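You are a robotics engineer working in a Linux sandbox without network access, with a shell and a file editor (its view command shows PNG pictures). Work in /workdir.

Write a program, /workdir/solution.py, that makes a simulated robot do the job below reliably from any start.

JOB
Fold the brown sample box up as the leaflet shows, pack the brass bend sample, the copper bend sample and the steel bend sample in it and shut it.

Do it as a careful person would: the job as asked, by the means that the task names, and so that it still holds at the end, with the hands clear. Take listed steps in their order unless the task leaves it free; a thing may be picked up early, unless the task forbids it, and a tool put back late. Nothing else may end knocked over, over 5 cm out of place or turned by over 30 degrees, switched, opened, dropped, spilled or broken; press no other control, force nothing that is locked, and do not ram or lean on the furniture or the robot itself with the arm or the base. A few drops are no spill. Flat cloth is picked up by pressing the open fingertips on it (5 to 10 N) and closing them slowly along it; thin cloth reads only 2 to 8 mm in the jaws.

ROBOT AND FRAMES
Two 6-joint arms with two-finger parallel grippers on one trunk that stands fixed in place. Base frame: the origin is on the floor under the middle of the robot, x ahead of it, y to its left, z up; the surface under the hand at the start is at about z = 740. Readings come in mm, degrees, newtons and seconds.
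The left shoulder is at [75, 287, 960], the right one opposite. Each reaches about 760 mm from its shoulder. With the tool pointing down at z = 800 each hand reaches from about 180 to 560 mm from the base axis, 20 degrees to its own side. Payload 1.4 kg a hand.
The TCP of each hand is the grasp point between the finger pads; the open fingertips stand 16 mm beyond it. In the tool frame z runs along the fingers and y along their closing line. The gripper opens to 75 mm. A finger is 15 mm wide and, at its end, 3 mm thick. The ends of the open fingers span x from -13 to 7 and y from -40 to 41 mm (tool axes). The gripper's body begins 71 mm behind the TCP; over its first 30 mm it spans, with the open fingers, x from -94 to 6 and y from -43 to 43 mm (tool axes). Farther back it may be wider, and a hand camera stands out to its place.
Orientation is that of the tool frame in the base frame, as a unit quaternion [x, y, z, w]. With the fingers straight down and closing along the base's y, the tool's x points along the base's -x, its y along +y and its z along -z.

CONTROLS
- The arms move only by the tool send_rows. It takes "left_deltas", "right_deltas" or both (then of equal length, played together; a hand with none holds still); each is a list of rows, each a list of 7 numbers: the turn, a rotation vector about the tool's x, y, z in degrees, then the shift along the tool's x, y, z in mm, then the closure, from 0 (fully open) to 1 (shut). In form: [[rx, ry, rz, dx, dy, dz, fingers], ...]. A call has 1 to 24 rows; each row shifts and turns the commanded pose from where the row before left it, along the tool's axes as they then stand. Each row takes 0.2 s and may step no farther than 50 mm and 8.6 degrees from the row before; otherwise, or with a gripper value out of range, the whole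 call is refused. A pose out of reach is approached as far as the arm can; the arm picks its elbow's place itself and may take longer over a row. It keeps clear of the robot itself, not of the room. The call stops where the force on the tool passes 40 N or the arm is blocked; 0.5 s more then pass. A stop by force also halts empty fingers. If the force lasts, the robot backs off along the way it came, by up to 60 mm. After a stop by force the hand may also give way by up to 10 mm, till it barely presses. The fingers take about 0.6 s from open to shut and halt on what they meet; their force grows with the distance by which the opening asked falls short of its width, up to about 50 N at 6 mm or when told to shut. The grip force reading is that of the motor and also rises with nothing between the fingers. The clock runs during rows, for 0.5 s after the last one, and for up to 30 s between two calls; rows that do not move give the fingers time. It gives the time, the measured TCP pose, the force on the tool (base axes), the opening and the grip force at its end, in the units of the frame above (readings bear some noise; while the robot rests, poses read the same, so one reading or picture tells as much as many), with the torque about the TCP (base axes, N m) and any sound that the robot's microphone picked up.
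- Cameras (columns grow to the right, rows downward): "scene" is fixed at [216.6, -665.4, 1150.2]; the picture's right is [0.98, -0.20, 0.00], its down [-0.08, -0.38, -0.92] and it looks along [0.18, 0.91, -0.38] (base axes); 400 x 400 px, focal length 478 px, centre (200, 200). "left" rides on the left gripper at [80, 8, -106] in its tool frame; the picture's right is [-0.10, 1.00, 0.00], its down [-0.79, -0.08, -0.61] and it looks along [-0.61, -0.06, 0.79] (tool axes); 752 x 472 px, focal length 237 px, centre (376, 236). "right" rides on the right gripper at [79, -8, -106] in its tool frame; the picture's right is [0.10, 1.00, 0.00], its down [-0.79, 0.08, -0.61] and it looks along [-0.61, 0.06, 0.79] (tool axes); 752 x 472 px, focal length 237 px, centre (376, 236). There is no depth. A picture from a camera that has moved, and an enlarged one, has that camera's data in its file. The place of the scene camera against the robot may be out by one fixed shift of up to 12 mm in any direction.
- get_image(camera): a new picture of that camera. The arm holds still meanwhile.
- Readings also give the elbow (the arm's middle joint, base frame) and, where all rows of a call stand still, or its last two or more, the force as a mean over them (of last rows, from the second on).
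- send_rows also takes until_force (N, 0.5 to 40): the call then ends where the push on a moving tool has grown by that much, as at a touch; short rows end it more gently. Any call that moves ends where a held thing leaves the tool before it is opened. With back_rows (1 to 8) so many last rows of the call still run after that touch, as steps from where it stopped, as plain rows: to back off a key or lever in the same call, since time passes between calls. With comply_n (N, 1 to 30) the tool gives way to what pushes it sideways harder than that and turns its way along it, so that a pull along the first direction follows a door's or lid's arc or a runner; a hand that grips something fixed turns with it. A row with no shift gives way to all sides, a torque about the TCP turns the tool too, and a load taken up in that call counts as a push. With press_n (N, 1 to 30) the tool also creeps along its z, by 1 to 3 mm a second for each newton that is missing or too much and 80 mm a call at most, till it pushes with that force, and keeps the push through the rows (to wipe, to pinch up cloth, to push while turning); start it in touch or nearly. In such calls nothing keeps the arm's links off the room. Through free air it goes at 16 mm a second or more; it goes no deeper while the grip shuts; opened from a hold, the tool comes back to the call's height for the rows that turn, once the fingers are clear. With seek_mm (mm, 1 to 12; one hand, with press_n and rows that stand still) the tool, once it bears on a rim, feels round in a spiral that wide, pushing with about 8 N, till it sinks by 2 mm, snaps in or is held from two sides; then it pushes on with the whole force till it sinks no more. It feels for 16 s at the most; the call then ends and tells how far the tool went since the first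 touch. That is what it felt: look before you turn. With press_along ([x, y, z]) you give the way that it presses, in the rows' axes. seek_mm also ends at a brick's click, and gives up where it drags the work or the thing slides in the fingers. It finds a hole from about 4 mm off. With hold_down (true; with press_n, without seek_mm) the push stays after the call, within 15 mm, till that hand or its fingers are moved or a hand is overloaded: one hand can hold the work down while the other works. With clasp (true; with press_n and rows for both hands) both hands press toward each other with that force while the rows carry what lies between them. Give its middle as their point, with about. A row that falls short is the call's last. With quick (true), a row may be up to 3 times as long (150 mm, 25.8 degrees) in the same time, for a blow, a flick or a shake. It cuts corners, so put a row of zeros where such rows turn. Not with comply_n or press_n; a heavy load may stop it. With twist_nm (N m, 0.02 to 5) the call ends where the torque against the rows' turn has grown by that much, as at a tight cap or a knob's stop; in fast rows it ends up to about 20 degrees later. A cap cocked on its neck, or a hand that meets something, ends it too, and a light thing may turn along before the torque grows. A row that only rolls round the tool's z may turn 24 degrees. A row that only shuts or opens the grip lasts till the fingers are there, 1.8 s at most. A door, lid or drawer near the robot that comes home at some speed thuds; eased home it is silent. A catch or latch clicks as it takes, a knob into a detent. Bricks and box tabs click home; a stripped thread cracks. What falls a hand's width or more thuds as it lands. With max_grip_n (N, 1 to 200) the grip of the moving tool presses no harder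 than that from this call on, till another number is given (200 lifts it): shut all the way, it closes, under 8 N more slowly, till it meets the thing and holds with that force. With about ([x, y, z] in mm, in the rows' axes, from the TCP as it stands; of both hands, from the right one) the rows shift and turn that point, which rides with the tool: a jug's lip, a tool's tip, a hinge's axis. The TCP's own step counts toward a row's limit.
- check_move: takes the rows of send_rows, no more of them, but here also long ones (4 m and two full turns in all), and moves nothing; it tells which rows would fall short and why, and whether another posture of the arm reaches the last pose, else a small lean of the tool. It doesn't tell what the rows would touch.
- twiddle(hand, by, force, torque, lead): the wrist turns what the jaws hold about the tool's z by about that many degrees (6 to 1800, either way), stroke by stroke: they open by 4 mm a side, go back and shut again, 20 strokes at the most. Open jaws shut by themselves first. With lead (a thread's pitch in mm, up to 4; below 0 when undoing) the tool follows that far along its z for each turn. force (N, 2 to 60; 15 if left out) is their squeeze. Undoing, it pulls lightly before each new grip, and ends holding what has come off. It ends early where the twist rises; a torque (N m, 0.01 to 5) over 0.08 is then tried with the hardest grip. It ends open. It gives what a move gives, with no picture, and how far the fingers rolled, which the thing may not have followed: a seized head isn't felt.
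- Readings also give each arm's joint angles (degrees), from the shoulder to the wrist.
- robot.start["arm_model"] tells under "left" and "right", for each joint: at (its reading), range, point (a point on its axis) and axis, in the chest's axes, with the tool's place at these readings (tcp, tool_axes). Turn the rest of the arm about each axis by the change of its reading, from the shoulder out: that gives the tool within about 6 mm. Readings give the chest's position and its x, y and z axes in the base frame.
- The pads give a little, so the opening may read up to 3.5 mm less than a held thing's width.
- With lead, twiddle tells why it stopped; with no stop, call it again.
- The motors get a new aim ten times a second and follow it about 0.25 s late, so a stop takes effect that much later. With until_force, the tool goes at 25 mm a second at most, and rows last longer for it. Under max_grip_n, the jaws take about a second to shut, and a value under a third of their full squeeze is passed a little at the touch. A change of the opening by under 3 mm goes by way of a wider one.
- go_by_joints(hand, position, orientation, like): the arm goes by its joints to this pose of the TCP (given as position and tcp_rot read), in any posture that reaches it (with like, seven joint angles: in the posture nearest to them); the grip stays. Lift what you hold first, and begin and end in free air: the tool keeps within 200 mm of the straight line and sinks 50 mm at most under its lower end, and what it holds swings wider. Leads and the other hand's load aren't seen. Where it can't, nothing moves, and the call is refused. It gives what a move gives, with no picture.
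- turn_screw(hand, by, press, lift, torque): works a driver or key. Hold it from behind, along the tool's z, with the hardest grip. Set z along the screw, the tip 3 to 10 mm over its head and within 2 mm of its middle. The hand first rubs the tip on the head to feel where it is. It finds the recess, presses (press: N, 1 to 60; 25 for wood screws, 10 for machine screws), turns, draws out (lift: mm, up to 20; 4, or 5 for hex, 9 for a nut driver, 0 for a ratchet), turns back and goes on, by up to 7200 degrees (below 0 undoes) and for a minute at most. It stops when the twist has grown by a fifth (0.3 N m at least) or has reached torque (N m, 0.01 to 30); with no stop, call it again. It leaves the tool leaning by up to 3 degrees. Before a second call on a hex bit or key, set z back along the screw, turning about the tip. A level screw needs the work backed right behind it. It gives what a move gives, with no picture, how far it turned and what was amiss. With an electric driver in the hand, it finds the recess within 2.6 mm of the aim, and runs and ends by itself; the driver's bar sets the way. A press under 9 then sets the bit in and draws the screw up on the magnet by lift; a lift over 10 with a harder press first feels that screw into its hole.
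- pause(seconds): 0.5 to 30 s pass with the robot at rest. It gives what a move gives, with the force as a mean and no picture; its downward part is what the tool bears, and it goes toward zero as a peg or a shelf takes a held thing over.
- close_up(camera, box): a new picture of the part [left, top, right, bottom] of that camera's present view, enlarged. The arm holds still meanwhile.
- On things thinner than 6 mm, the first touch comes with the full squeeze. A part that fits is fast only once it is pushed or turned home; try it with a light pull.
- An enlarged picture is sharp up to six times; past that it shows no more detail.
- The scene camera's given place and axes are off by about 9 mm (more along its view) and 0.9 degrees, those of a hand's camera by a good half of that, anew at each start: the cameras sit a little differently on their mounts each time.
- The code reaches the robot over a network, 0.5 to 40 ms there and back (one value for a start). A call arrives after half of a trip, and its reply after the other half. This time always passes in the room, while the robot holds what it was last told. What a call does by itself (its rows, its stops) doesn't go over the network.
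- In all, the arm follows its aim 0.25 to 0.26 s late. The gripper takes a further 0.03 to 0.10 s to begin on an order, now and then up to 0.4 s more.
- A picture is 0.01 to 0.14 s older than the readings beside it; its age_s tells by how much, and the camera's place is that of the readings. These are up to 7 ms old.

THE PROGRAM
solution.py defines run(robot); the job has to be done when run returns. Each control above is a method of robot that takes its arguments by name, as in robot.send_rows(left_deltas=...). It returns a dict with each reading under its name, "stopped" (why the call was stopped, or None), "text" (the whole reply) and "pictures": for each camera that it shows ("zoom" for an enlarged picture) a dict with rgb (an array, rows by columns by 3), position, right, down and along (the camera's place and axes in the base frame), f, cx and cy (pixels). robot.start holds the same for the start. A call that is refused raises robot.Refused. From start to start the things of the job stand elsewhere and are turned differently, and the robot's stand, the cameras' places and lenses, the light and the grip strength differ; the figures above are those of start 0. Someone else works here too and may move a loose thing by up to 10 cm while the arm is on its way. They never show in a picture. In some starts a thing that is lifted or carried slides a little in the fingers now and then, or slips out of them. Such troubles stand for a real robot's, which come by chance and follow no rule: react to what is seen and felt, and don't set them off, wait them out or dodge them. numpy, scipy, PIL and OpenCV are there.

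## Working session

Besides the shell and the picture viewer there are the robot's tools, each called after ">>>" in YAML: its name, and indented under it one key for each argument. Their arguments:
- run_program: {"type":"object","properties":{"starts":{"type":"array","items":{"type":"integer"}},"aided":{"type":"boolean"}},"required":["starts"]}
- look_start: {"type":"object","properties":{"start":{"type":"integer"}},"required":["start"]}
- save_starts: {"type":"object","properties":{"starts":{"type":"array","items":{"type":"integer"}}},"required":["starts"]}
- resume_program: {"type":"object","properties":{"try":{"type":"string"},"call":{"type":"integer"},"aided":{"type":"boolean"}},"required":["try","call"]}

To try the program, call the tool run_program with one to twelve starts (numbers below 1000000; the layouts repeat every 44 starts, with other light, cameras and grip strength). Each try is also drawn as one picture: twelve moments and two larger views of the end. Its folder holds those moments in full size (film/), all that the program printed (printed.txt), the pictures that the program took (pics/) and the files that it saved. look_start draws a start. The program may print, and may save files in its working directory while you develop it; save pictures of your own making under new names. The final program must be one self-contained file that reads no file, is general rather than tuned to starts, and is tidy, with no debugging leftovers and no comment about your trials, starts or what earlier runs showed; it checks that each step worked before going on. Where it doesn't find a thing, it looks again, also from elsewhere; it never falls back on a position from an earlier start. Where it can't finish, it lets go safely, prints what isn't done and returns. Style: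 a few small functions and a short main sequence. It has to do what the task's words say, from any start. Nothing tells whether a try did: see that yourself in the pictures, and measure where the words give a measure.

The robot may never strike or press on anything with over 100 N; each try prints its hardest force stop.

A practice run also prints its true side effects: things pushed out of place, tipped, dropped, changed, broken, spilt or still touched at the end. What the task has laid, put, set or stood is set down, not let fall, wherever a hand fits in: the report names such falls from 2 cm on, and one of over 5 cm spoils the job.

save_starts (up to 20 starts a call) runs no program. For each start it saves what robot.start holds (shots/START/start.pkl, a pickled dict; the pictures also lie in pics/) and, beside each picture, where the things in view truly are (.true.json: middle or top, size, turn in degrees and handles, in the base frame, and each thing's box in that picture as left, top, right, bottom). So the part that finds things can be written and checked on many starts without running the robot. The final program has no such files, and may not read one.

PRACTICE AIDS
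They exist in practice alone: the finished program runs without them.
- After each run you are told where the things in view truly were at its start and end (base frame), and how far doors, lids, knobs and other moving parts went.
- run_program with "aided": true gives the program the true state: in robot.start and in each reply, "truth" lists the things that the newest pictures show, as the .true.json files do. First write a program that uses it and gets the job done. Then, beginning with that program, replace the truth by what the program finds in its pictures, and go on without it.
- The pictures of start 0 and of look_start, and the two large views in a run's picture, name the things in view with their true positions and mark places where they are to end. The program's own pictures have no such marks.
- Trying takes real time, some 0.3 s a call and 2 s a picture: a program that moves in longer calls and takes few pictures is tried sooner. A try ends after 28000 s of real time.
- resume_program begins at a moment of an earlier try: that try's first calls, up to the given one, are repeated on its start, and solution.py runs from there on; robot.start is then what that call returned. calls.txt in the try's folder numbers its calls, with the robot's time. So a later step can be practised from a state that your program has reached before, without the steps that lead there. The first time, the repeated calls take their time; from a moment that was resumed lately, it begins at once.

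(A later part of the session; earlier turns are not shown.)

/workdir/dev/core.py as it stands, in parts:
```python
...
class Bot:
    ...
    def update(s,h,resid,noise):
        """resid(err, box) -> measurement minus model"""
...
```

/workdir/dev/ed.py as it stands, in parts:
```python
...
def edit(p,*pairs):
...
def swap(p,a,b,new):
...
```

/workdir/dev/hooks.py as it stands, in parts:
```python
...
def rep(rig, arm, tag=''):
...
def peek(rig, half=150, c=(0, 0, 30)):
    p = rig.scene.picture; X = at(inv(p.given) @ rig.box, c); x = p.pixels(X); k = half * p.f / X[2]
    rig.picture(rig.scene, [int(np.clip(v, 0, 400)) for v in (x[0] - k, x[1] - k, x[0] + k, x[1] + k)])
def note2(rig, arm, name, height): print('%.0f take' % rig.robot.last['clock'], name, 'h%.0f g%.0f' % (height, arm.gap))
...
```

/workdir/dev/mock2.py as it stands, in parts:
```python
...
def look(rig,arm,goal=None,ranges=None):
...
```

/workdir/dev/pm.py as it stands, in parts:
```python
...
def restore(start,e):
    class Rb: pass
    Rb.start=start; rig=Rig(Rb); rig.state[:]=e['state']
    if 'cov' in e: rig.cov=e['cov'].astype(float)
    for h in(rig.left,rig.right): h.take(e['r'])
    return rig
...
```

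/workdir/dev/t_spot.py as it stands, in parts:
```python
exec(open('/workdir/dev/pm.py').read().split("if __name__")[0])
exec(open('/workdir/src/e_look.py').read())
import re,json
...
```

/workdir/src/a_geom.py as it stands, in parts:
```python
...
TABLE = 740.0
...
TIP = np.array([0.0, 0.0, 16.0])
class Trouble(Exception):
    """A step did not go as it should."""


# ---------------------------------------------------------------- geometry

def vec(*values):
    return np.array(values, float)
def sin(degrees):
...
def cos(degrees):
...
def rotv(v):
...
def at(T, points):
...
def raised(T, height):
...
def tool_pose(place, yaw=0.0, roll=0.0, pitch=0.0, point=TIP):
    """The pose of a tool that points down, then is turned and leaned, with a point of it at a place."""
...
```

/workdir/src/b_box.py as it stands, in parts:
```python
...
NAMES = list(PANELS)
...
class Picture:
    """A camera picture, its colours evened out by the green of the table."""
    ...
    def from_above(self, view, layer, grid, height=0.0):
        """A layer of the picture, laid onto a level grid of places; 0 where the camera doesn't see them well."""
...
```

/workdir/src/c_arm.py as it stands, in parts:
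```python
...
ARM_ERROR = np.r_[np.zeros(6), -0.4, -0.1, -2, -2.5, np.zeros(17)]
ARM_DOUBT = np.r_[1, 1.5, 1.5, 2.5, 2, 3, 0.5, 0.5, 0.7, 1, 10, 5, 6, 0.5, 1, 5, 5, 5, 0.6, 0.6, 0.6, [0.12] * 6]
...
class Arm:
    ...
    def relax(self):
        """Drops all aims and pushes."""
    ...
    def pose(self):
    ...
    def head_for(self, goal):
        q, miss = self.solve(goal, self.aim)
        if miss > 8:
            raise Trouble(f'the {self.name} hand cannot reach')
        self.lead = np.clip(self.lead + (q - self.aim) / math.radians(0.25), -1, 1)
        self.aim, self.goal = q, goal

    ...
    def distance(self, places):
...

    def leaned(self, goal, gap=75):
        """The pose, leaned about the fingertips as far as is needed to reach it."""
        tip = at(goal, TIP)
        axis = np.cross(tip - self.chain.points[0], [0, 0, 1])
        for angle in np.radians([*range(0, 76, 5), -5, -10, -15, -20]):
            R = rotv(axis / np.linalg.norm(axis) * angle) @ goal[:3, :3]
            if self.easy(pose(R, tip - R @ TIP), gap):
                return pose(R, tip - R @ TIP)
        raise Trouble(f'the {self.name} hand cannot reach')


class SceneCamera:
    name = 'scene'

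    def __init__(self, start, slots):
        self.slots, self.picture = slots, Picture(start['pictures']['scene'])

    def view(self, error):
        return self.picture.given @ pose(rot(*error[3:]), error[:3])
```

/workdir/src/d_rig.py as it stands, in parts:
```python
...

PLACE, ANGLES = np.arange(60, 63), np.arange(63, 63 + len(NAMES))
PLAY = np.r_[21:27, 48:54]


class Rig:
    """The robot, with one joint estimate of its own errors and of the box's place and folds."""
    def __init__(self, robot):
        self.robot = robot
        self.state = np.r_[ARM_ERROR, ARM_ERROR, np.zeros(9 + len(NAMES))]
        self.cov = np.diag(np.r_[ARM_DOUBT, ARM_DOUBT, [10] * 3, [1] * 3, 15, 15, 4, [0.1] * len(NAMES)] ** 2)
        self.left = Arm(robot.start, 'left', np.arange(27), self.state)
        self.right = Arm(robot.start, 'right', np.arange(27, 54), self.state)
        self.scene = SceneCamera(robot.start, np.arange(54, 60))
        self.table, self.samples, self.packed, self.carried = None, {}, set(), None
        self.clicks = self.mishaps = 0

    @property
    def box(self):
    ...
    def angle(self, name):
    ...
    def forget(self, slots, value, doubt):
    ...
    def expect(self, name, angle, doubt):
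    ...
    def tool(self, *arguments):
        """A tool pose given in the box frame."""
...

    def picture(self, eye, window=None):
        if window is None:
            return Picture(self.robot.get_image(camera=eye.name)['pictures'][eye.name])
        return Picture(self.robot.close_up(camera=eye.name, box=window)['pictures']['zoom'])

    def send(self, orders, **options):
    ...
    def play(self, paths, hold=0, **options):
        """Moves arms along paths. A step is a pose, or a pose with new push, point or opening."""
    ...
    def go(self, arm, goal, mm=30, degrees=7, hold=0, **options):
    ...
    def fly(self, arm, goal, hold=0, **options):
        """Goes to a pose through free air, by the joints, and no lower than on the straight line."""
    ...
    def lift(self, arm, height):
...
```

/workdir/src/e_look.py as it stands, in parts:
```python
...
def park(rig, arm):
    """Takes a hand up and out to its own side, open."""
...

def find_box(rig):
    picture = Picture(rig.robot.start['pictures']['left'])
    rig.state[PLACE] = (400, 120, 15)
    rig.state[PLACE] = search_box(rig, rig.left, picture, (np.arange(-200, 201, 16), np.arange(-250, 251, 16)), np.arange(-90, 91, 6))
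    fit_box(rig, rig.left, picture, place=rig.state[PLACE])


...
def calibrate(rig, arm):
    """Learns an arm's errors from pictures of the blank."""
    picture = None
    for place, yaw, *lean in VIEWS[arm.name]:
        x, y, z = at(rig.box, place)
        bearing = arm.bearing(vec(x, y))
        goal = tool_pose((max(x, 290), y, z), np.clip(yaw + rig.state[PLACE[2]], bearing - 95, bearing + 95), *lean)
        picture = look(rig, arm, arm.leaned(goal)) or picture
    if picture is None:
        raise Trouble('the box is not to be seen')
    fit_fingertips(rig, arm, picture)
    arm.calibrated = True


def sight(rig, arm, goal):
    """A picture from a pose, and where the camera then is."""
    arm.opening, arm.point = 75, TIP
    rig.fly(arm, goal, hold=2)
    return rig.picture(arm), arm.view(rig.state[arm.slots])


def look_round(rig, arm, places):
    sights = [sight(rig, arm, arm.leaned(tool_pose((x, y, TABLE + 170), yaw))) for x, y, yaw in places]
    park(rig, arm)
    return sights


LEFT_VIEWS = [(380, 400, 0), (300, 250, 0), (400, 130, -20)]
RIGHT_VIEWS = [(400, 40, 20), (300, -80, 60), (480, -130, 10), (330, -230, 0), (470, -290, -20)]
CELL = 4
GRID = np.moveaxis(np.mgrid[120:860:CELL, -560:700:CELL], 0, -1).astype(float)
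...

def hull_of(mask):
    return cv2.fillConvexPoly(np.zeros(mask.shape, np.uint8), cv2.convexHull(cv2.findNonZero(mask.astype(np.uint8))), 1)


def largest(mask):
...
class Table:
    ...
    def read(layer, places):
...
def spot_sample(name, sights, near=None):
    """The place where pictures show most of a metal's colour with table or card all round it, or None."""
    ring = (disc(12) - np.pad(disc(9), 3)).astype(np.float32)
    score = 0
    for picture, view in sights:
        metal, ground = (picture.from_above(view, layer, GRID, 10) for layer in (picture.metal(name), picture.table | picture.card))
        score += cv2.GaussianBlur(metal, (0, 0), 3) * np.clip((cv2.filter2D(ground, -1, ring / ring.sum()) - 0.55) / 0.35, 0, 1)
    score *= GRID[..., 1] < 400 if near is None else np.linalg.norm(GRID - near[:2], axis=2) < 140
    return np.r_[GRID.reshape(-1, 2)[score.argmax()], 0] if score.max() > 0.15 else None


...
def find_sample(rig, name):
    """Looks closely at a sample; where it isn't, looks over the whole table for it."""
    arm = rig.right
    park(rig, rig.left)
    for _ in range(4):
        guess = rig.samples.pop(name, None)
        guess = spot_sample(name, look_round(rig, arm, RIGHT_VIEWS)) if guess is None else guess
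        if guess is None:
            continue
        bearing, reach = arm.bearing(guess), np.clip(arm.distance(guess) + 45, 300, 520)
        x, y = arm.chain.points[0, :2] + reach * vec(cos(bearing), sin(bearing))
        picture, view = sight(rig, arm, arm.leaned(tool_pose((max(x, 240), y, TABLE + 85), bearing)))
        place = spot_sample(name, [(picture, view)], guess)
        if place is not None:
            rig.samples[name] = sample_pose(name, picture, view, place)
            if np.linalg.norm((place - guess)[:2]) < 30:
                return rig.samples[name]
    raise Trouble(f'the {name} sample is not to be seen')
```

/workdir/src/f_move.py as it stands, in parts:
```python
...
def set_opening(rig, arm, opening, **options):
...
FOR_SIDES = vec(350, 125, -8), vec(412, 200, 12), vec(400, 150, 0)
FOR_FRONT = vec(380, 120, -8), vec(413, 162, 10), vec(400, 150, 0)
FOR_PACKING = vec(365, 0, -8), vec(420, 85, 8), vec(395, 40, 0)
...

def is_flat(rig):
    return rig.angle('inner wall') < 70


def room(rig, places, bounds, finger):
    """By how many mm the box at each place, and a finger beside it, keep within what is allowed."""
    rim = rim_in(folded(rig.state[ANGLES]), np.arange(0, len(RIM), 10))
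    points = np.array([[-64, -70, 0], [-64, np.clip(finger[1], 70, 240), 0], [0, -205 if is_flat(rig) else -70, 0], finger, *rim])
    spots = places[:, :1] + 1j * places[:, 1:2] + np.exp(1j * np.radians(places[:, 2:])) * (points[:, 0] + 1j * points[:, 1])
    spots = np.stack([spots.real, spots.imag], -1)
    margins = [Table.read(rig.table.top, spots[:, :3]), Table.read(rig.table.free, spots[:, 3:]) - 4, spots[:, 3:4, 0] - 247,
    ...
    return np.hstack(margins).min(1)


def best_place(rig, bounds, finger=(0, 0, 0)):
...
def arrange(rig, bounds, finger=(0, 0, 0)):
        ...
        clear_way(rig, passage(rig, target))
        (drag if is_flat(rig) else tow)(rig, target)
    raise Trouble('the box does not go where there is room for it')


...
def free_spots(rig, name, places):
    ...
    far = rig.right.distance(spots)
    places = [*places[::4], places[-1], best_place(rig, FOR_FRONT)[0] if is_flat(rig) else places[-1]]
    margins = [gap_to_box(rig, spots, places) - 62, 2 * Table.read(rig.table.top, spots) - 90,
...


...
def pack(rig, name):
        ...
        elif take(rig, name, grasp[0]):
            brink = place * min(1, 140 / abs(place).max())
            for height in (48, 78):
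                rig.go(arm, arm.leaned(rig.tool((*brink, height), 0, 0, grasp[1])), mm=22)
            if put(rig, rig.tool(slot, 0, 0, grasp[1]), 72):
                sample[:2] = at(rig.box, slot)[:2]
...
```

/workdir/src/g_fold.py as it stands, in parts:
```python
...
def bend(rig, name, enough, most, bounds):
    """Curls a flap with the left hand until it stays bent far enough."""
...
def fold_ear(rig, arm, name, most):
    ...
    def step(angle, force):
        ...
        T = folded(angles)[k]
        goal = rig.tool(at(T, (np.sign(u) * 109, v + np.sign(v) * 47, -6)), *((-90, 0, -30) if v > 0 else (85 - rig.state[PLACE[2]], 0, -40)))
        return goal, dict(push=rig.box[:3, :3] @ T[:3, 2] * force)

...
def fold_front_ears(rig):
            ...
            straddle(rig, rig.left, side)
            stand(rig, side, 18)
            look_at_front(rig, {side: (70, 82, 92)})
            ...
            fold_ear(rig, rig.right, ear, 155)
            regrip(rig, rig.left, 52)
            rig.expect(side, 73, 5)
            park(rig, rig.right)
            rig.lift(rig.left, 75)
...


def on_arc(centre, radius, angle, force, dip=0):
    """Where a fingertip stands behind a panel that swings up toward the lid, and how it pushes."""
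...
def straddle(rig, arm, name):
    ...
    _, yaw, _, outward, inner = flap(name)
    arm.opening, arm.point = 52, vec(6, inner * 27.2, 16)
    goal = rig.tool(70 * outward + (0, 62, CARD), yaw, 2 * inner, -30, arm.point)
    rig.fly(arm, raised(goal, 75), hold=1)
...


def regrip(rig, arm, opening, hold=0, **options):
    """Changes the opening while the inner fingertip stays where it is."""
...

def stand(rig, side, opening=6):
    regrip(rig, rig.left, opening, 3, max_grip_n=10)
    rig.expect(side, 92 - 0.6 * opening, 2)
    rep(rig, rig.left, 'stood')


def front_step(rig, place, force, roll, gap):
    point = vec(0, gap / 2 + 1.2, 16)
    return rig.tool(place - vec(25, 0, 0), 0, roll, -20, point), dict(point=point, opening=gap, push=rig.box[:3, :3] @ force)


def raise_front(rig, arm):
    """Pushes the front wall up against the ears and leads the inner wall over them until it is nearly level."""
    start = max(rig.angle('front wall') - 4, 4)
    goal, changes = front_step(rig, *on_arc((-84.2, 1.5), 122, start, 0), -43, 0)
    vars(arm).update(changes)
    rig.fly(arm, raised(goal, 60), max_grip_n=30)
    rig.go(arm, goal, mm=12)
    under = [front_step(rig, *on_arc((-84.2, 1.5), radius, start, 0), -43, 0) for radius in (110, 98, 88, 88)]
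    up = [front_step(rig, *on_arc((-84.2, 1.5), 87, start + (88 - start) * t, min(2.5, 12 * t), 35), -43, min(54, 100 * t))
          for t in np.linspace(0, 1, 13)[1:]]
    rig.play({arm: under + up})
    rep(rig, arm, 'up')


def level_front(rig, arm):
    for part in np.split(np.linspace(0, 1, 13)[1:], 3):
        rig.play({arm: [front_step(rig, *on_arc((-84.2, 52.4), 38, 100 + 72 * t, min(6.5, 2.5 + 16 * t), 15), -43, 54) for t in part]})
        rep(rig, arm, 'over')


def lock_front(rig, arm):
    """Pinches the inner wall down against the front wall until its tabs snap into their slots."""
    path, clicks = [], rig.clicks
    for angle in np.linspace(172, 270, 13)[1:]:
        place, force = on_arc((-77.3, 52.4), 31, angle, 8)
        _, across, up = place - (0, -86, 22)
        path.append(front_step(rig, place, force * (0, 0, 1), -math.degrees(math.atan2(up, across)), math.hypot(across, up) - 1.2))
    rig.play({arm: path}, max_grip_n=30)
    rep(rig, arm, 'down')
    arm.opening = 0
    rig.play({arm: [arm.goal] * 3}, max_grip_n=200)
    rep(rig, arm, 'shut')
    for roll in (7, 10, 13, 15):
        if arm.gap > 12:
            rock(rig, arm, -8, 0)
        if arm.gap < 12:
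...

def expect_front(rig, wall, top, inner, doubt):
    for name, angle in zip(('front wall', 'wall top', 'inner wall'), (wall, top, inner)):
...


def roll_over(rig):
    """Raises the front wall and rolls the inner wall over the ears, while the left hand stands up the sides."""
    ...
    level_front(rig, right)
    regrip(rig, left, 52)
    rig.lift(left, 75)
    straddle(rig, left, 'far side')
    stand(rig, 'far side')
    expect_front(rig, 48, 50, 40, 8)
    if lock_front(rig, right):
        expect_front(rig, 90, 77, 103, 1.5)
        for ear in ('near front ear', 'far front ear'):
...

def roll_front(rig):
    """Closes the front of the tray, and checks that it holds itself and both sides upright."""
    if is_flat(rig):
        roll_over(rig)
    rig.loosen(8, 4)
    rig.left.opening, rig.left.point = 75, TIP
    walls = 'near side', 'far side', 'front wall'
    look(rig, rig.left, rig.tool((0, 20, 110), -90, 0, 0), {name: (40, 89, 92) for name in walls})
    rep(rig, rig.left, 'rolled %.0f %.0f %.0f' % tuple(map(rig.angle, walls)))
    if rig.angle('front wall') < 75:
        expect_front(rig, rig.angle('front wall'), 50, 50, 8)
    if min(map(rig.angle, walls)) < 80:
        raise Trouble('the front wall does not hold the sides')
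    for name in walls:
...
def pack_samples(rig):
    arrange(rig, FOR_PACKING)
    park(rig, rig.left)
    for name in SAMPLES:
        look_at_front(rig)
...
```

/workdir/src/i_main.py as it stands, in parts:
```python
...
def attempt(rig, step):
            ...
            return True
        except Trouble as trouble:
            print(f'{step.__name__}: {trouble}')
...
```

```bash
cd /workdir && cp -r src dev/src_075 && cat dev/ed.py && python3 - <<'E'
exec(open('dev/ed.py').read())
# ---- state without the scene camera
s=open('src/c_arm.py').read(); i=s.index("\n\nclass SceneCamera"); open('src/c_arm.py','w').write(s[:i].rstrip('\n')+'\n')
edit('src/d_rig.py',
"""PLACE, ANGLES = np.arange(60, 63), np.arange(63, 63 + len(NAMES))
PLAY = np.r_[21:27, 48:54]
""","""PLACE, ANGLES = np.arange(54, 57), np.arange(57, 57 + len(NAMES))
PLAY = np.r_[21:27, 48:54]
FIRST_GUESS = np.r_[ARM_ERROR, ARM_ERROR, 400, 120, 15, np.zeros(len(NAMES))]
FIRST_DOUBT = np.r_[ARM_DOUBT, ARM_DOUBT, 15, 15, 4, [0.1] * len(NAMES)]
""",
"""        self.state = np.r_[ARM_ERROR, ARM_ERROR, np.zeros(9 + len(NAMES))]
        self.cov = np.diag(np.r_[ARM_DOUBT, ARM_DOUBT, [10] * 3, [1] * 3, 15, 15, 4, [0.1] * len(NAMES)] ** 2)
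""","""        self.state, self.cov = FIRST_GUESS.copy(), np.diag(FIRST_DOUBT ** 2)
""",
"""        self.scene = SceneCamera(robot.start, np.arange(54, 60))
""","",
"""        self.clicks = self.mishaps = 0
""","""        self.clicks, self.mishaps, self.locked = 0, 0, False
""",
"""    def picture(self, eye, window=None):
        if window is None:
            return Picture(self.robot.get_image(camera=eye.name)['pictures'][eye.name])
        return Picture(self.robot.close_up(camera=eye.name, box=window)['pictures']['zoom'])
""","""    def picture(self, arm):
        return Picture(self.robot.get_image(camera=arm.name)['pictures'][arm.name])
""")
edit('src/e_look.py',
"""def find_box(rig):
    picture = Picture(rig.robot.start['pictures']['left'])
    rig.state[PLACE] = (400, 120, 15)
""","""def sight(rig, arm, goal):
    \"\"\"A picture from a pose, and where the camera then is.\"\"\"
    arm.opening, arm.point = 75, TIP
    rig.fly(arm, goal, hold=2)
    return rig.picture(arm), arm.view(rig.state[arm.slots])


def find_box(rig):
    \"\"\"Starts the estimate afresh from a picture of the whole table, taken from elsewhere after each mishap.\"\"\"
    rig.forget(np.arange(len(FIRST_GUESS)), FIRST_GUESS, FIRST_DOUBT)
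    for arm in (rig.left, rig.right):
        arm.calibrated = False
        arm.relax()
    park(rig, rig.right)
    picture, _ = sight(rig, rig.left, tool_pose((270 + 15 * rig.mishaps, 110 + 70 * sin(120 * rig.mishaps), TABLE + 240)))
""",
"""def sight(rig, arm, goal):
    \"\"\"A picture from a pose, and where the camera then is.\"\"\"
    arm.opening, arm.point = 75, TIP
    rig.fly(arm, goal, hold=2)
    return rig.picture(arm), arm.view(rig.state[arm.slots])


def look_round""","def look_round",
"""        x, y, z = at(rig.box, place)
        bearing = arm.bearing(vec(x, y))
        goal = tool_pose((max(x, 290), y, z), np.clip(yaw + rig.state[PLACE[2]], bearing - 95, bearing + 95), *lean)
        picture = look(rig, arm, arm.leaned(goal)) or picture
""","""        spot = at(rig.box, place)
        bearing = arm.bearing(spot)
        x, y = arm.toward(spot, min(arm.distance(spot), 570))
        goal = tool_pose((max(x, 290), y, spot[2]), np.clip(yaw + rig.state[PLACE[2]], bearing - 95, bearing + 95), *lean)
        with contextlib.suppress(OutOfReach):
            picture = look(rig, arm, arm.leaned(goal)) or picture
""",
"(470, -290, -20)]","(470, -290, -20), (300, -330, 0)]",
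"""def hull_of(mask):
""","""def hull_of(mask):
    if not mask.any():
        raise Trouble('a picture does not show what it should')
""",
"""    \"\"\"The place where pictures show most of a metal's colour with table or card all round it, or None.\"\"\"
""","""    \"\"\"The place where pictures best show a small patch of a metal's colour with table or card all round it, or None.\"\"\"
""",
"""    score = 0
    for picture, view in sights:
        metal, ground = (picture.from_above(view, layer, GRID, 10) for layer in (picture.metal(name), picture.table | picture.card))
""","""    score, seen = 0, 0.5
    for picture, view in sights:
        metal, ground = (picture.from_above(view, layer, GRID, 10) for layer in (picture.metal(name), picture.table | picture.card))
        seen += cv2.GaussianBlur(np.maximum(metal, ground), (0, 0), 3)
        _, labels, boxes, _ = cv2.connectedComponentsWithStats((metal > 0.5).astype(np.uint8), connectivity=4)
        metal[boxes[labels, 2:4].max(2) * CELL > 110] *= 0.1
""",
"""    score *= GRID[..., 1] < 400 if near is None else np.linalg.norm(GRID - near[:2], axis=2) < 140
    return np.r_[GRID.reshape(-1, 2)[score.argmax()], 0] if score.max() > 0.15 else None
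""","""    score *= (GRID[..., 1] < 400 if near is None else np.linalg.norm(GRID - near[:2], axis=2) < 140) / seen
    return np.r_[GRID.reshape(-1, 2)[score.argmax()], 0] if score.max() > 0.1 else None
""",
"""    find_box(rig)
    park(rig, rig.right)
""","""    find_box(rig)
""",
"""        bearing, reach = arm.bearing(guess), np.clip(arm.distance(guess) + 45, 300, 520)
        x, y = arm.chain.points[0, :2] + reach * vec(cos(bearing), sin(bearing))
        picture, view = sight(rig, arm, arm.leaned(tool_pose((max(x, 240), y, TABLE + 85), bearing)))
""","""        x, y = arm.toward(guess, np.clip(arm.distance(guess) + 45, 270, 520))
        picture, view = sight(rig, arm, arm.leaned(tool_pose((max(x, 240), y, TABLE + 85), arm.bearing(guess))))
""")
edit('src/a_geom.py','''    """A step did not go as it should."""
''','''    """A step did not go as it should."""


class OutOfReach(Trouble):
    """A hand cannot get to a pose."""
''')
edit('src/c_arm.py',"""        if miss > 8:
            raise Trouble(""","""        if miss > 8:
            raise OutOfReach(""",
"""                return pose(R, tip - R @ TIP)
        raise Trouble(""","""                return pose(R, tip - R @ TIP)
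        raise OutOfReach(""",
"""    def leaned(""","""    def toward(self, place, distance):
        \"\"\"The spot at a distance from the arm's base in the direction of a place.\"\"\"
        return self.chain.points[0, :2] + distance * vec(cos(self.bearing(place)), sin(self.bearing(place)))

    def leaned(""")
edit('src/f_move.py',"[[-64, -70, 0], [-64, np.clip(finger[1], 70, 240), 0]","[[-70, -70, 0], [-70, np.clip(finger[1], 70, 240), 0]",
"""            brink = place * min(1, 140 / abs(place).max())
            for height in (48, 78):
                rig.go(arm, arm.leaned(rig.tool((*brink, height), 0, 0, grasp[1])), mm=22)
""","""            if arm.distance(sample) > 430 and place[0] > -80:
                brink = place * min(1, 140 / abs(place).max())
                rig.go(arm, arm.leaned(rig.tool((*brink, 48), 0, 0, grasp[1])), mm=22)
            rig.lift(arm, 30)
""")
edit('src/g_fold.py',
"stand(rig, side, 18)","stand(rig, side, 82)",
"""            regrip(rig, rig.left, 52)
            rig.expect(side, 73, 5)
""","""            regrip(rig, rig.left, 58)
            rig.expect(side, 73, 5)
""",
"""    arm.opening, arm.point = 52, vec(6, inner * 27.2, 16)
    goal = rig.tool(70 * outward""","""    arm.opening, arm.point = 58, vec(6, inner * 30.2, 16)
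    goal = rig.tool(63 * outward""",
"""def stand(rig, side, opening=6):
    regrip(rig, rig.left, opening, 3, max_grip_n=10)
    rig.expect(side, 92 - 0.6 * opening, 2)
""","""def stand(rig, side, angle=89):
    \"\"\"Draws a straddled side up to an angle.\"\"\"
    regrip(rig, rig.left, 13 + 1.7 * (89 - angle), 3, max_grip_n=10)
    rig.expect(side, angle, 2)
""")
swap('src/g_fold.py','def front_step','def expect_front','''def front_step(rig, place, force, roll, gap):
    """The inner fingertip at a place over the front of the tray; the outer one stands a gap before and below it."""
    point = vec(0, gap / 2 + 1.2, 16)
    return rig.tool(place - vec(25, 0, 0), 0, roll, -20, point), dict(point=point, opening=gap, push=rig.box[:3, :3] @ force)


WALL_FOOT, WALL_TOP, INNER_TOP = (-84.2, 1.5), (-84.2, 52.4), (-77.3, 52.4)


def raise_front(rig, arm):
    """Pushes the front wall up against the ears."""
    start = max(rig.angle('front wall') - 4, 4)
    goal, changes = front_step(rig, *on_arc(WALL_FOOT, 122, start, 0), -43, 0)
    vars(arm).update(changes)
    rig.fly(arm, raised(goal, 60), max_grip_n=30)
    rig.go(arm, goal, mm=12)
    under = [front_step(rig, *on_arc(WALL_FOOT, radius, start, 0), -43, 0) for radius in (110, 98, 87, 78, 78)]
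    up = [front_step(rig, *on_arc(WALL_FOOT, 77, start + (88 - start) * t, min(3, 12 * t), 35), -43, min(54, 100 * t))
          for t in np.linspace(0, 1, 13)[1:]]
    rig.play({arm: under + up})
    rep(rig, arm, 'up')


def level_front(rig, arm):
    """Leads the inner wall over the ears. The finger stays near the wall's top, so that the first crease takes the bend."""
    for part in np.split(np.linspace(0, 1, 13)[1:], 3):
        rig.play({arm: [front_step(rig, *on_arc(WALL_TOP, 26, 100 + 70 * t, min(9, 3 + 20 * t), 15), -43, 54) for t in part]})
        rep(rig, arm, 'over')


def lock_front(rig, arm):
    """Presses the wall top flat, then pinches the inner wall against the front wall until its tabs snap into their slots."""
    clicks = rig.clicks
    rig.play({arm: [front_step(rig, on_arc(WALL_TOP, 26, 170 + 35 * t, 0)[0], vec(0, 1.5, -min(13, 9 + 12 * t)), -43 + 10 * t, 54 - 6 * t)
                    for t in np.linspace(0, 1, 9)[1:]]}, 1)
    rep(rig, arm, 'flat')
    path = []
    for t in np.linspace(0, 1, 13)[1:]:
        place, force = on_arc(INNER_TOP, 21 + 5 * t, 207 + 63 * t, 11)
        _, across, up = place - (0, -86, 27) + max(0, 1 - 4 * t) * vec(0, 13, 11)
        path.append(front_step(rig, place, force * (0, 0, 1), -math.degrees(math.atan2(up, across)), math.hypot(across, up) - 1.2))
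    rig.play({arm: path}, max_grip_n=30)
    rep(rig, arm, 'down')
    set_opening(rig, arm, 0, max_grip_n=200)
    rep(rig, arm, 'shut')
    for roll in (9, 12, 15, 15, 15):
        if arm.gap > 12:
            rock(rig, arm, -8)
        if arm.gap < 12:
            rock(rig, arm, roll)
        if rig.clicks > clicks + 1:
            break
    return rig.clicks > clicks


def rock(rig, arm, roll):
    """Rolls the squeezing hand about the top of the wall, which draws the inner wall down (or up) along it, and back."""
    rest, axis, pivot = arm.goal, -rig.box[:3, 0], at(rig.box, (0, -82, 52))

    def step(share):
        R = rotv(axis * math.radians(roll * share))
        push = vec(0, 0, -14 * min(1, 2 * share) * (roll > 0))
        return pose(R, pivot - R @ pivot) @ rest, dict(twist=170 * roll * share * axis, push=push)

    rig.play({arm: [step(share) for share in (0, 0, *np.linspace(0, 1, 7))]}, 1, max_grip_n=200)
    rep(rig, arm, 'rock %d' % roll)
    rig.play({arm: [step(share) for share in (1, *np.linspace(1, 0, 5))]}, max_grip_n=14 if roll > 0 else 200)
    rep(rig, arm, 'back')


''')
edit('src/g_fold.py',"""    regrip(rig, left, 52)
    rig.lift(left, 75)
    straddle""","""    regrip(rig, left, 58)
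    rig.lift(left, 75)
    straddle""",
"""    if lock_front(rig, right):
""","""    rig.locked = lock_front(rig, right)
    if rig.locked:
""","""    regrip(rig, left, 52)
""","""    regrip(rig, left, 58)
""",
"""    if is_flat(rig):
        roll_over(rig)
""","""    if not rig.locked:
        roll_over(rig)
""",
"""    if rig.angle('front wall') < 75:
        expect_front(rig, rig.angle('front wall'), 50, 50, 8)
    if min(map(rig.angle, walls)) < 80:
""","""    if rig.angle('front wall') < 75 or not rig.locked:
        rig.locked = False
        expect_front(rig, min(rig.angle('front wall'), 60), 40, 60, 8)
    if min(map(rig.angle, walls)) < 80:
""")
s=open('src/f_move.py').read()
s=s.replace("""def is_flat(rig):
    return rig.angle('inner wall') < 70


""","").replace("-205 if is_flat(rig) else -70","-70 if rig.locked else -205").replace("(drag if is_flat(rig) else tow)","(tow if rig.locked else drag)")
s=s.replace("""    if is_flat(rig):
        low, high = vec((-131, -140), (-77, -195), (-5, -280)), vec((131, 335), (77, 0), (50, 0))
    else:
        low, high = vec((-88, -105)), vec((88, 335))
""","""    if rig.locked:
        low, high = vec((-88, -105)), vec((88, 335))
    else:
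        low, high = vec((-131, -140), (-77, -195), (-5, -280)), vec((131, 335), (77, 0), (50, 0))
""").replace("best_place(rig, FOR_FRONT)[0] if is_flat(rig) else places[-1]","places[-1] if rig.locked else best_place(rig, FOR_FRONT)[0]")
open('src/f_move.py','w').write(s)
edit('src/i_main.py',"        except Trouble as trouble:","        except (Trouble, rig.robot.Refused) as trouble:",
"""    park(rig, rig.left)
    if left_to_do""","""    for arm in (rig.right, rig.left):
        with contextlib.suppress(Trouble, robot.Refused):
            park(rig, arm)
    if left_to_do""")
edit('dev/hooks.py',"p = rig.scene.picture;","p = Picture(rig.first['pictures']['scene']);",
"rig.picture(rig.scene, [int","rig.robot.close_up(camera='scene', box=[int")
edit('dev/pm.py',"rig=Rig(Rb); rig.state[:]=e['state']","rig=Rig(Rb); keep=np.r_[:54,len(e['state'])-18:len(e['state'])]; rig.state[:]=e['state'][keep]",
"rig.cov=e['cov'].astype(float)","rig.cov=e['cov'].astype(float)[np.ix_(keep,keep)]")
E
grep -n "is_flat\|scene" src/*.py dev/scan.py dev/mock2.py; cat dev/scan.py dev/sc; cat dev/mock2.py | head -80
```

```text
import re
def edit(p,*pairs):
    p='/workdir/'+p; s=open(p).read()
    for a,b in zip(pairs[::2],pairs[1::2]):
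        assert a in s,(p,a[:60]); s=s.replace(a,b)
    open(p,'w').write(s)
def swap(p,a,b,new):
    p='/workdir/'+p; s=open(p).read(); i=s.index(a); j=s.index(b,i) if b else len(s); open(p,'w').write(s[:i]+new+s[j:])
# mock2.py S dev/scan.py : joint/arm/body margins of each step over box places
import io,contextlib,re
G['arrange']=lambda *a,**k:False; G['clear_way']=lambda *a:None
def pk(rig,n):
    g=rig.tool((*SAMPLES[n][1],6),0,0,-20); rig.fly(rig.right,raised(g,72)); rig.go(rig.right,g); rig.go(rig.right,raised(g,72))
G['pack']=pk
def one(k,place):
    global m
    m=M(); rig=_begin(m); rig.state[PLACE]=place; WORST.clear()
    A={2:{'inner wall':12,'near side':73,'far side':73},4:{n:90 for n in NAMES[1:] if 'front' in n or 'side' in n or n in('wall top','inner wall')},5:{'near back ear':90,'far back ear':90},7:{'near wing':90,'far wing':90,'tuck':55}}
    for j in A:
        if j<=k:
            for n,a in A[j].items(): rig.expect(n,a,1)
    G['park'](rig,rig.left); G['park'](rig,rig.right); WORST.clear()
    try:
        for j in ([2,3] if k==2 else [k]): G['STEPS'][j](rig)
    except Trouble as e: WORST['X'+str(e)[4:9]+' '+__import__('traceback').extract_tb(e.__traceback__)[:3][-1].name]=0
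    W={}
    for key,v in WORST.items():
        w=key.split(' '); kk=w[0].split('>')[-1][:9]+':'+''.join(x[:2] if x[0] in 'Ja' else x[0] for x in w[1:]) if key[0]!='X' else key
        if v<(4 if ' J' in key else 8): W[kk]=min(W.get(kk,99),v)
    print(k,place,*['%s=%d'%kv for kv in W.items()])
for k,P in eval(sys.argv[3]):
    for p in P: one(k,p)
cd /workdir; python3 dev/mock2.py 13 /workdir/dev/scan.py "$1" 2>&1 | cut -c1-230
import sys,pickle,json,numpy as np,os
os.chdir('/tmp')
G={}; exec(open('/workdir/solution.py').read(),G); globals().update({k:v for k,v in G.items() if not k.startswith('__')})
print=G['_print']; s=sys.argv[1]; st=pickle.load(open(f'/workdir/shots/{s}/start.pkl','rb'))
SPH=np.load('/workdir/dev/spheres.npy'); WORST={}
def watch(m):
    import traceback
    fn='>'.join([f.name for f in traceback.extract_stack() if f.name not in('<module>','run','guarded','job','call','send','play','fly','go','slide','feel','_drag','_rake','_find_sample','send_rows','watch','land','press','lift')])
    a=at(m.T['left'],SPH[:,:3]); b=at(m.T['right'],SPH[:,:3]*(1,-1,1))
    vals={'arms':(np.linalg.norm(a[:,None]-b,axis=2)-SPH[:,3][:,None]-SPH[:,3]).min()}
    for h,sg in(('left',1),('right',-1)):
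        c=at(m.T[h],(80,8*sg,-106)); t=at(m.T[h],[(0,y*(m.r[h+'_finger_gap']/2+3),16) for y in(1,-1)])
        vals['body '+h]=min(max(c[0]-197,c[2]-872),max(t[:,0].min()-175,t[:,2].min()-855))
        q=np.array(m.r[h+'_joint angles'])[JOINTS]; lim=np.degrees(m.ch[h].limits); g=np.minimum(q-lim[:,0],lim[:,1]-q); g[2]=min(g[2],167-q[2]); vals['J%d '%(g.argmin()+1)+h]=g.min()*3
    for k,v in vals.items():
        if v<20: WORST[fn+' '+k]=min(WORST.get(fn+' '+k,99),round(v/(3 if k[0]=='J' else 1)))
class M:
    Refused=Exception
    def __init__(s): s.start=st; s.r={k:(v if k!='text' else '') for k,v in st.items() if k in('stopped','clock','text') or k.startswith(('left_','right_'))}; s.ch={h:Chain(st['arm_model'][h],vec(0,0,960)) for h in('left','right')}; s.T={h:pose(Rotation.from_quat(st[h+'_tcp_rot']).as_matrix(),st[h+'_position']) for h in s.ch}
    def check_move(s,**k): return dict(text='ok')
    def send_rows(s,**k):
        for n in range(max(len(v) for a,v in k.items() if 'deltas' in a)):
          watch(s)
          for h in s.ch:
            for row in k.get(h+'_deltas',[])[n:n+1]:
                s.T[h]=s.T[h]@pose(rotv(np.radians(row[:3])),row[3:6]); a=np.array(s.r[h+'_joint angles'],float)
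                q,e=s.ch[h].inverse(s.T[h],np.radians(a[JOINTS])); a[JOINTS]=np.degrees(q); s.r[h+'_joint angles']=a
                s.r[h+'_position']=s.T[h][:3,3]; s.r[h+'_tcp_rot']=Rotation.from_matrix(s.T[h][:3,:3]).as_quat(); s.r[h+'_finger_gap']=75*(1-row[6]); s.r[h+'_gripper_force']=5
        s.r['clock']+=.5+.2*max(len(v) for n,v in k.items() if 'deltas' in n); return dict(s.r)
    def pause(s,seconds): return dict(s.r)
def look(rig,arm,goal=None,ranges=None):
    if goal is not None: rig.fly(arm,goal,hold=2)
    for n,(a,m,b) in (ranges or {}).items():
      if 'front ear' in n: pass
      elif isinstance(n,tuple): [rig.expect(k,90,1) for k in n]
      else: rig.expect(n,m if n=="back wall" or m>=64 else m if ' ear' in n or n=='front wall' or m<3 or m==89 else min(m*1.4+5,55 if n=="tuck" else 73 if 'side' in n else 92),1)
    return 1
_grip=G['grip_front']
def grip_front(rig):
    try: _grip(rig)
    except Trouble as e:
        if 'not in' not in str(e): raise
G['grip_front']=grip_front
G['look']=look
_lock=G['lock_front']
G['lock_front']=lambda *a:(_lock(*a),True)[1]
TR={}
import glob
for f in glob.glob(f'/workdir/shots/{s}/pics/*.true.json'): TR.update({t['name']:t for t in json.load(open(f))['things']})
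POS={n:np.r_[TR[n+' bend sample']['centre'][:2],TR[n+' bend sample']['yaw']] for n in SAMPLES}; SEEN={}
def sight(rig,arm,goal):
    arm.opening,arm.point=75,TIP; rig.go(arm,goal,hold=2); P=Picture(st['pictures'][arm.name]); return P,arm.view(rig.state[arm.slots],arm.chain.inverse(axes_pose(np.eye(3),0*TIP) if 0 else pose(Rotation.from_quat(st[arm.name+'_tcp_rot']).as_matrix(),st[arm.name+'_position']),np.radians(np.array(st[arm.name+'_joint angles'])[JOINTS]))[0])
G['sight']=sight
G['spot_sample']=lambda n,S,near=None: POS[n] if near is None else near
G['sample_pose']=lambda n,P,V,g: np.r_[g[:2],POS[n][2]] if np.allclose(g[:2],POS[n][:2]) else np.r_[g[:2],60]
_take=G['take']
def take(rig,n,g): _take(rig,n,g); m.r['right_finger_gap']=rig.right.gap=30; return True
_put=G['put']
def put(rig,g,h): _put(rig,g,h); return True
G['take'],G['put']=take,put
def _ti(t,rig,S): t.top=np.minimum(GRID[...,1]+{'10':105,'17':-0+200,'18':250}.get(s,330),GRID[...,0]-{'18':335}.get(s,200)); t.free={'17':495,'11':540}.get(s,650)-GRID[...,0]
Table.__init__=_ti; G['ckpt']=lambda *a:None; G['note2']=lambda *a:None
for n in('fit_fingertips','peek'): G[n]=lambda *a,**k:None
Rig.picture=Rig.settle=lambda *a,**k:None
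G['rep']=G['note']=lambda *a,**k:None
_begin=G['begin']
def begin(robot,*a):
    rig=_begin(robot,*a)
    for h in(rig.left,rig.right):
        m.T[h.name]=h.ordered.copy(); q=np.zeros(7); q[JOINTS]=np.degrees(h.q); m.r[h.name+'_joint angles']=q; m.ch[h.name]=h.chain
        m.r[h.name+'_position']=h.reading[:3,3]; m.r[h.name+'_tcp_rot']=Rotation.from_matrix(h.reading[:3,:3]).as_quat(); m.r[h.name+'_finger_gap']=h.gap
    return rig
G['begin']=begin
m=M()
if len(sys.argv)>2: exec(open(sys.argv[2]).read())
else: run(m); print('time',m.r['clock']); [print(k,v) for k,v in WORST.items()]
```

```bash
cd /workdir && sed -i "s/rig.state\[PLACE\]=place; WORST.clear()/rig.state[PLACE]=place; rig.locked=k>3; WORST.clear()/" dev/scan.py && sh dev/mk2 y2 16 40; sh dev/sc "[(2,[(380,120,-8),(413,162,10),(413,120,10),(380,162,-8),(400,150,0),(413,162,-8),(380,120,10)])]"
```

```text
time 870.6999999999999
attempt>survey>calibrate>look J4 left 3
attempt>roll_front>roll_over><lambda>>lock_front body right 14
attempt>roll_front>roll_over><lambda>>lock_front>rock arms 13
attempt>roll_front>roll_over><lambda>>lock_front>rock J4 right 6
attempt>fold_back_ears>fold_ear arms 10
2 (380, 120, -8) raise_fro:br=4 regrip:br=-1 level_fro:br=0 roll_over:br=-1 straddle:br=-1 lock_fron:br=-11 rock:br=7
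2 (413, 162, 10)
2 (413, 120, 10)
2 (380, 162, -8) raise_fro:br=5 regrip:br=-1 level_fro:br=0 roll_over:br=-1 straddle:br=-1 lock_fron:br=-9 rock:J4r=1
2 (400, 150, 0)
2 (413, 162, -8) rock:J4r=1 Xright roll_over=0
2 (380, 120, 10)
```

```bash
cd /workdir && sh dev/sc "[(2,[(388,120,-4),(388,162,-4),(413,162,-4),(413,150,-4),(388,140,0),(413,162,0),(390,162,10)])]"; for s in 075_start0 075_start1 075_start2 075_start11 075_start15 075_start18 075_start3 075_start4 072_start17; do grep drag runs/$s/out.txt | cut -c1-90 | tail -3; echo; done
```

```text
2 (388, 120, -4) lock_fron:br=5
2 (388, 162, -4) lock_fron:br=7 rock:J4r=1
2 (413, 162, -4) rock:J4r=1
2 (413, 150, -4) rock:J4r=1
2 (388, 140, 0)
2 (413, 162, 0) rock:J4r=2 Xright roll_over=0
2 (390, 162, 10)
191 drag [390.  96.  28.] > [398. 145.   0.] = [410. 149.   3.] [405. 148.   4.]
384 drag [420. 148.  -1.] > [396. 140.   0.] = [397. 141.  -2.] [391. 142.  -2.]

125 drag [366. 142. -18.] > [398. 145.   0.] = [383. 144.  -7.] [385. 142.  -7.]
290 drag [385. 137.  -5.] > [398. 145.   6.] = [393. 147.   2.] [395. 145.   2.]

125 drag [373. -24.  35.] > [398. 145.   0.] = [401. 137.   8.] [409. 137.   8.]
362 drag [418. 140.   0.] > [396. 140.   0.] = [389. 145.  -1.] [397. 147.   0.]

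152 drag [321.  45. -12.] > [370. 165.   0.] = [367. 160.  -1.] [370. 164.  -1.]
381 drag [368. 155.   2.] > [398. 145.   6.] = [393. 144.   6.] [396. 149.   7.]
479 drag [399. 145.   2.] > [392. 150.   4.] = [390. 149.   1.] [395. 154.   1.]

164 drag [440.  11.  -4.] > [398. 145.   0.] = [401. 141.   2.] [407. 137.   2.]

601 drag [382. 137.  11.] > [400. 140.   0.] = [400. 140.  -3.] [ 209.   54. -165.]
   at 617 roll_front:1546>roll_over:1513>arrange:1042>drag:1864>drag:949>riding:930 [249. 
   at 626 roll_front:1546>roll_over:1513>arrange:1042>drag:1864>drag:949>riding:930 [249. 

92 drag [329.  90.  22.] > [394. 145.   0.] = [402. 151.   2.] [409. 147.   2.]
289 drag [409. 142.  -0.] > [396. 140.   2.] = [394. 141.  -1.] [400. 140.  -1.]

151 drag [279.  49. -21.] > [398. 145.   0.] = [390. 147.  -7.] [396. 145.  -7.]
358 drag [398. 135. -11.] > [396. 140.   0.] = [398. 143.  -1.] [405. 141.  -1.]

498 drag [402. 135.   5.] > [388. 140.   6.] = [379. 144.   5.] [384. 146.   5.]
511 drag [379. 144.   5.] > [388. 140.   6.] = [392. 138.   5.] [398. 139.   5.]
672 drag [400. 160.  15.] > [388. 140.   6.] = [397. 139.   7.] [403. 141.   7.]
```

```bash
cd /workdir && python3 - <<'E'
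exec(open('dev/ed.py').read())
edit('src/f_move.py',"FOR_FRONT = vec(380, 120, -8)","FOR_FRONT = vec(385, 120, -5)")
edit('src/g_fold.py',"for roll in (9, 12, 15, 15, 15):","for twist in (1500, 2100, 2800, 2800, 2800):",
"rock(rig, arm, -8)","rock(rig, arm, -8, -1400)","rock(rig, arm, roll)\n","rock(rig, arm, 10, twist)\n","def rock(rig, arm, roll):","def rock(rig, arm, roll, twist):",
"twist=170 * roll * share * axis","twist=twist * share * axis","rep(rig, arm, 'rock %d' % roll)","rep(rig, arm, 'rock %d' % twist)")
E
sh dev/mk2 y2; sh dev/sc "[(2,[(385,120,-5),(385,162,-5),(413,162,-5),(413,162,0)])]"; for s in 5 8 18; do python3 dev/mock2.py $s | cut -c1-200 | head; done; tail -5 /tmp/out.txt
```

```text
2 (385, 120, -5) lock_fron:br=0
2 (385, 162, -5) lock_fron:br=2
2 (413, 162, -5)
2 (413, 162, 0)
time 832.6000000000006
attempt>survey>calibrate>look J4 left 2
attempt>raise_sides>bend>curl>look_at_flap>look J4 left 6
attempt>roll_front>roll_over><lambda>>lock_front body right 15
attempt>fold_back_ears>fold_ear arms 10
attempt>crease_lid>bend>curl>look_at_flap>look J4 left 4
attempt>crease_lid>bend>curl J4 left 7
time 823.7000000000007
attempt>survey>find_box>park J4 left 7
attempt>survey>find_box>sight J4 left 7
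attempt>fold_back_ears>fold_ear arms 14
time 865.0000000000003
attempt>survey>calibrate>look J4 left 1
attempt>roll_front>roll_over><lambda>>lock_front>rock arms 12
attempt>fold_back_ears>fold_ear arms -3
attempt>crease_lid>bend>curl>look_at_flap>look J4 left 5
100 drag [396. 169.  -8.] > [398. 145.   0.] = [398. 145.   3.] [0. 0. 0.]
434 tow [398. 145.   3.] > [393.  40.   0.] = [393.  40.   0.]
123 drag [469.  79.  14.] > [410. 145.   0.] = [407. 148.  -3.] [0. 0. 0.]
459 tow [407. 148.  -3.] > [413.  40.   0.] = [413.  40.   0.]
551 rake steel [727. -99.  60.] [ 560. -152.]
```

```bash
cd /workdir && sh dev/sc "[(4,[(413,40,0),(395,40,0),(420,85,8),(420,0,-8),(365,0,8),(365,85,-8),(420,85,-8),(420,0,8)])]"; sed -i "s/\*((-90, 0, -30) if v > 0/*((-90, 0, -36) if v > 0/" src/g_fold.py; sh dev/mk2 y2;  sh dev/sc "[(4,[(413,40,0),(395,40,0),(420,85,8),(420,0,-8),(365,0,8),(365,85,-8),(420,85,-8),(420,0,8)])]"; python3 dev/mock2.py 18 | cut -c1-200 | head
```

```text
4 (413, 40, 0)
4 (395, 40, 0)
4 (420, 85, 8)
4 (420, 0, -8)
4 (365, 0, 8)
4 (365, 85, -8)
4 (420, 85, -8)
4 (420, 0, 8)
4 (413, 40, 0)
4 (395, 40, 0)
4 (420, 85, 8)
4 (420, 0, -8)
4 (365, 0, 8)
4 (365, 85, -8)
4 (420, 85, -8)
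4 (420, 0, 8)
time 865.0000000000003
attempt>survey>calibrate>look J4 left 1
attempt>roll_front>roll_over><lambda>>lock_front>rock arms 12
attempt>fold_back_ears>fold_ear arms 9
attempt>crease_lid>bend>curl>look_at_flap>look J4 left 5
```

```bash
cd /workdir && sed -i "s/\*((-90, 0, -36) if v > 0/*((-90, 0, -35) if v > 0/" src/g_fold.py; sh dev/mk2 y2; cp solution.py dev/sol_076.py
```

```text
(no output)
```

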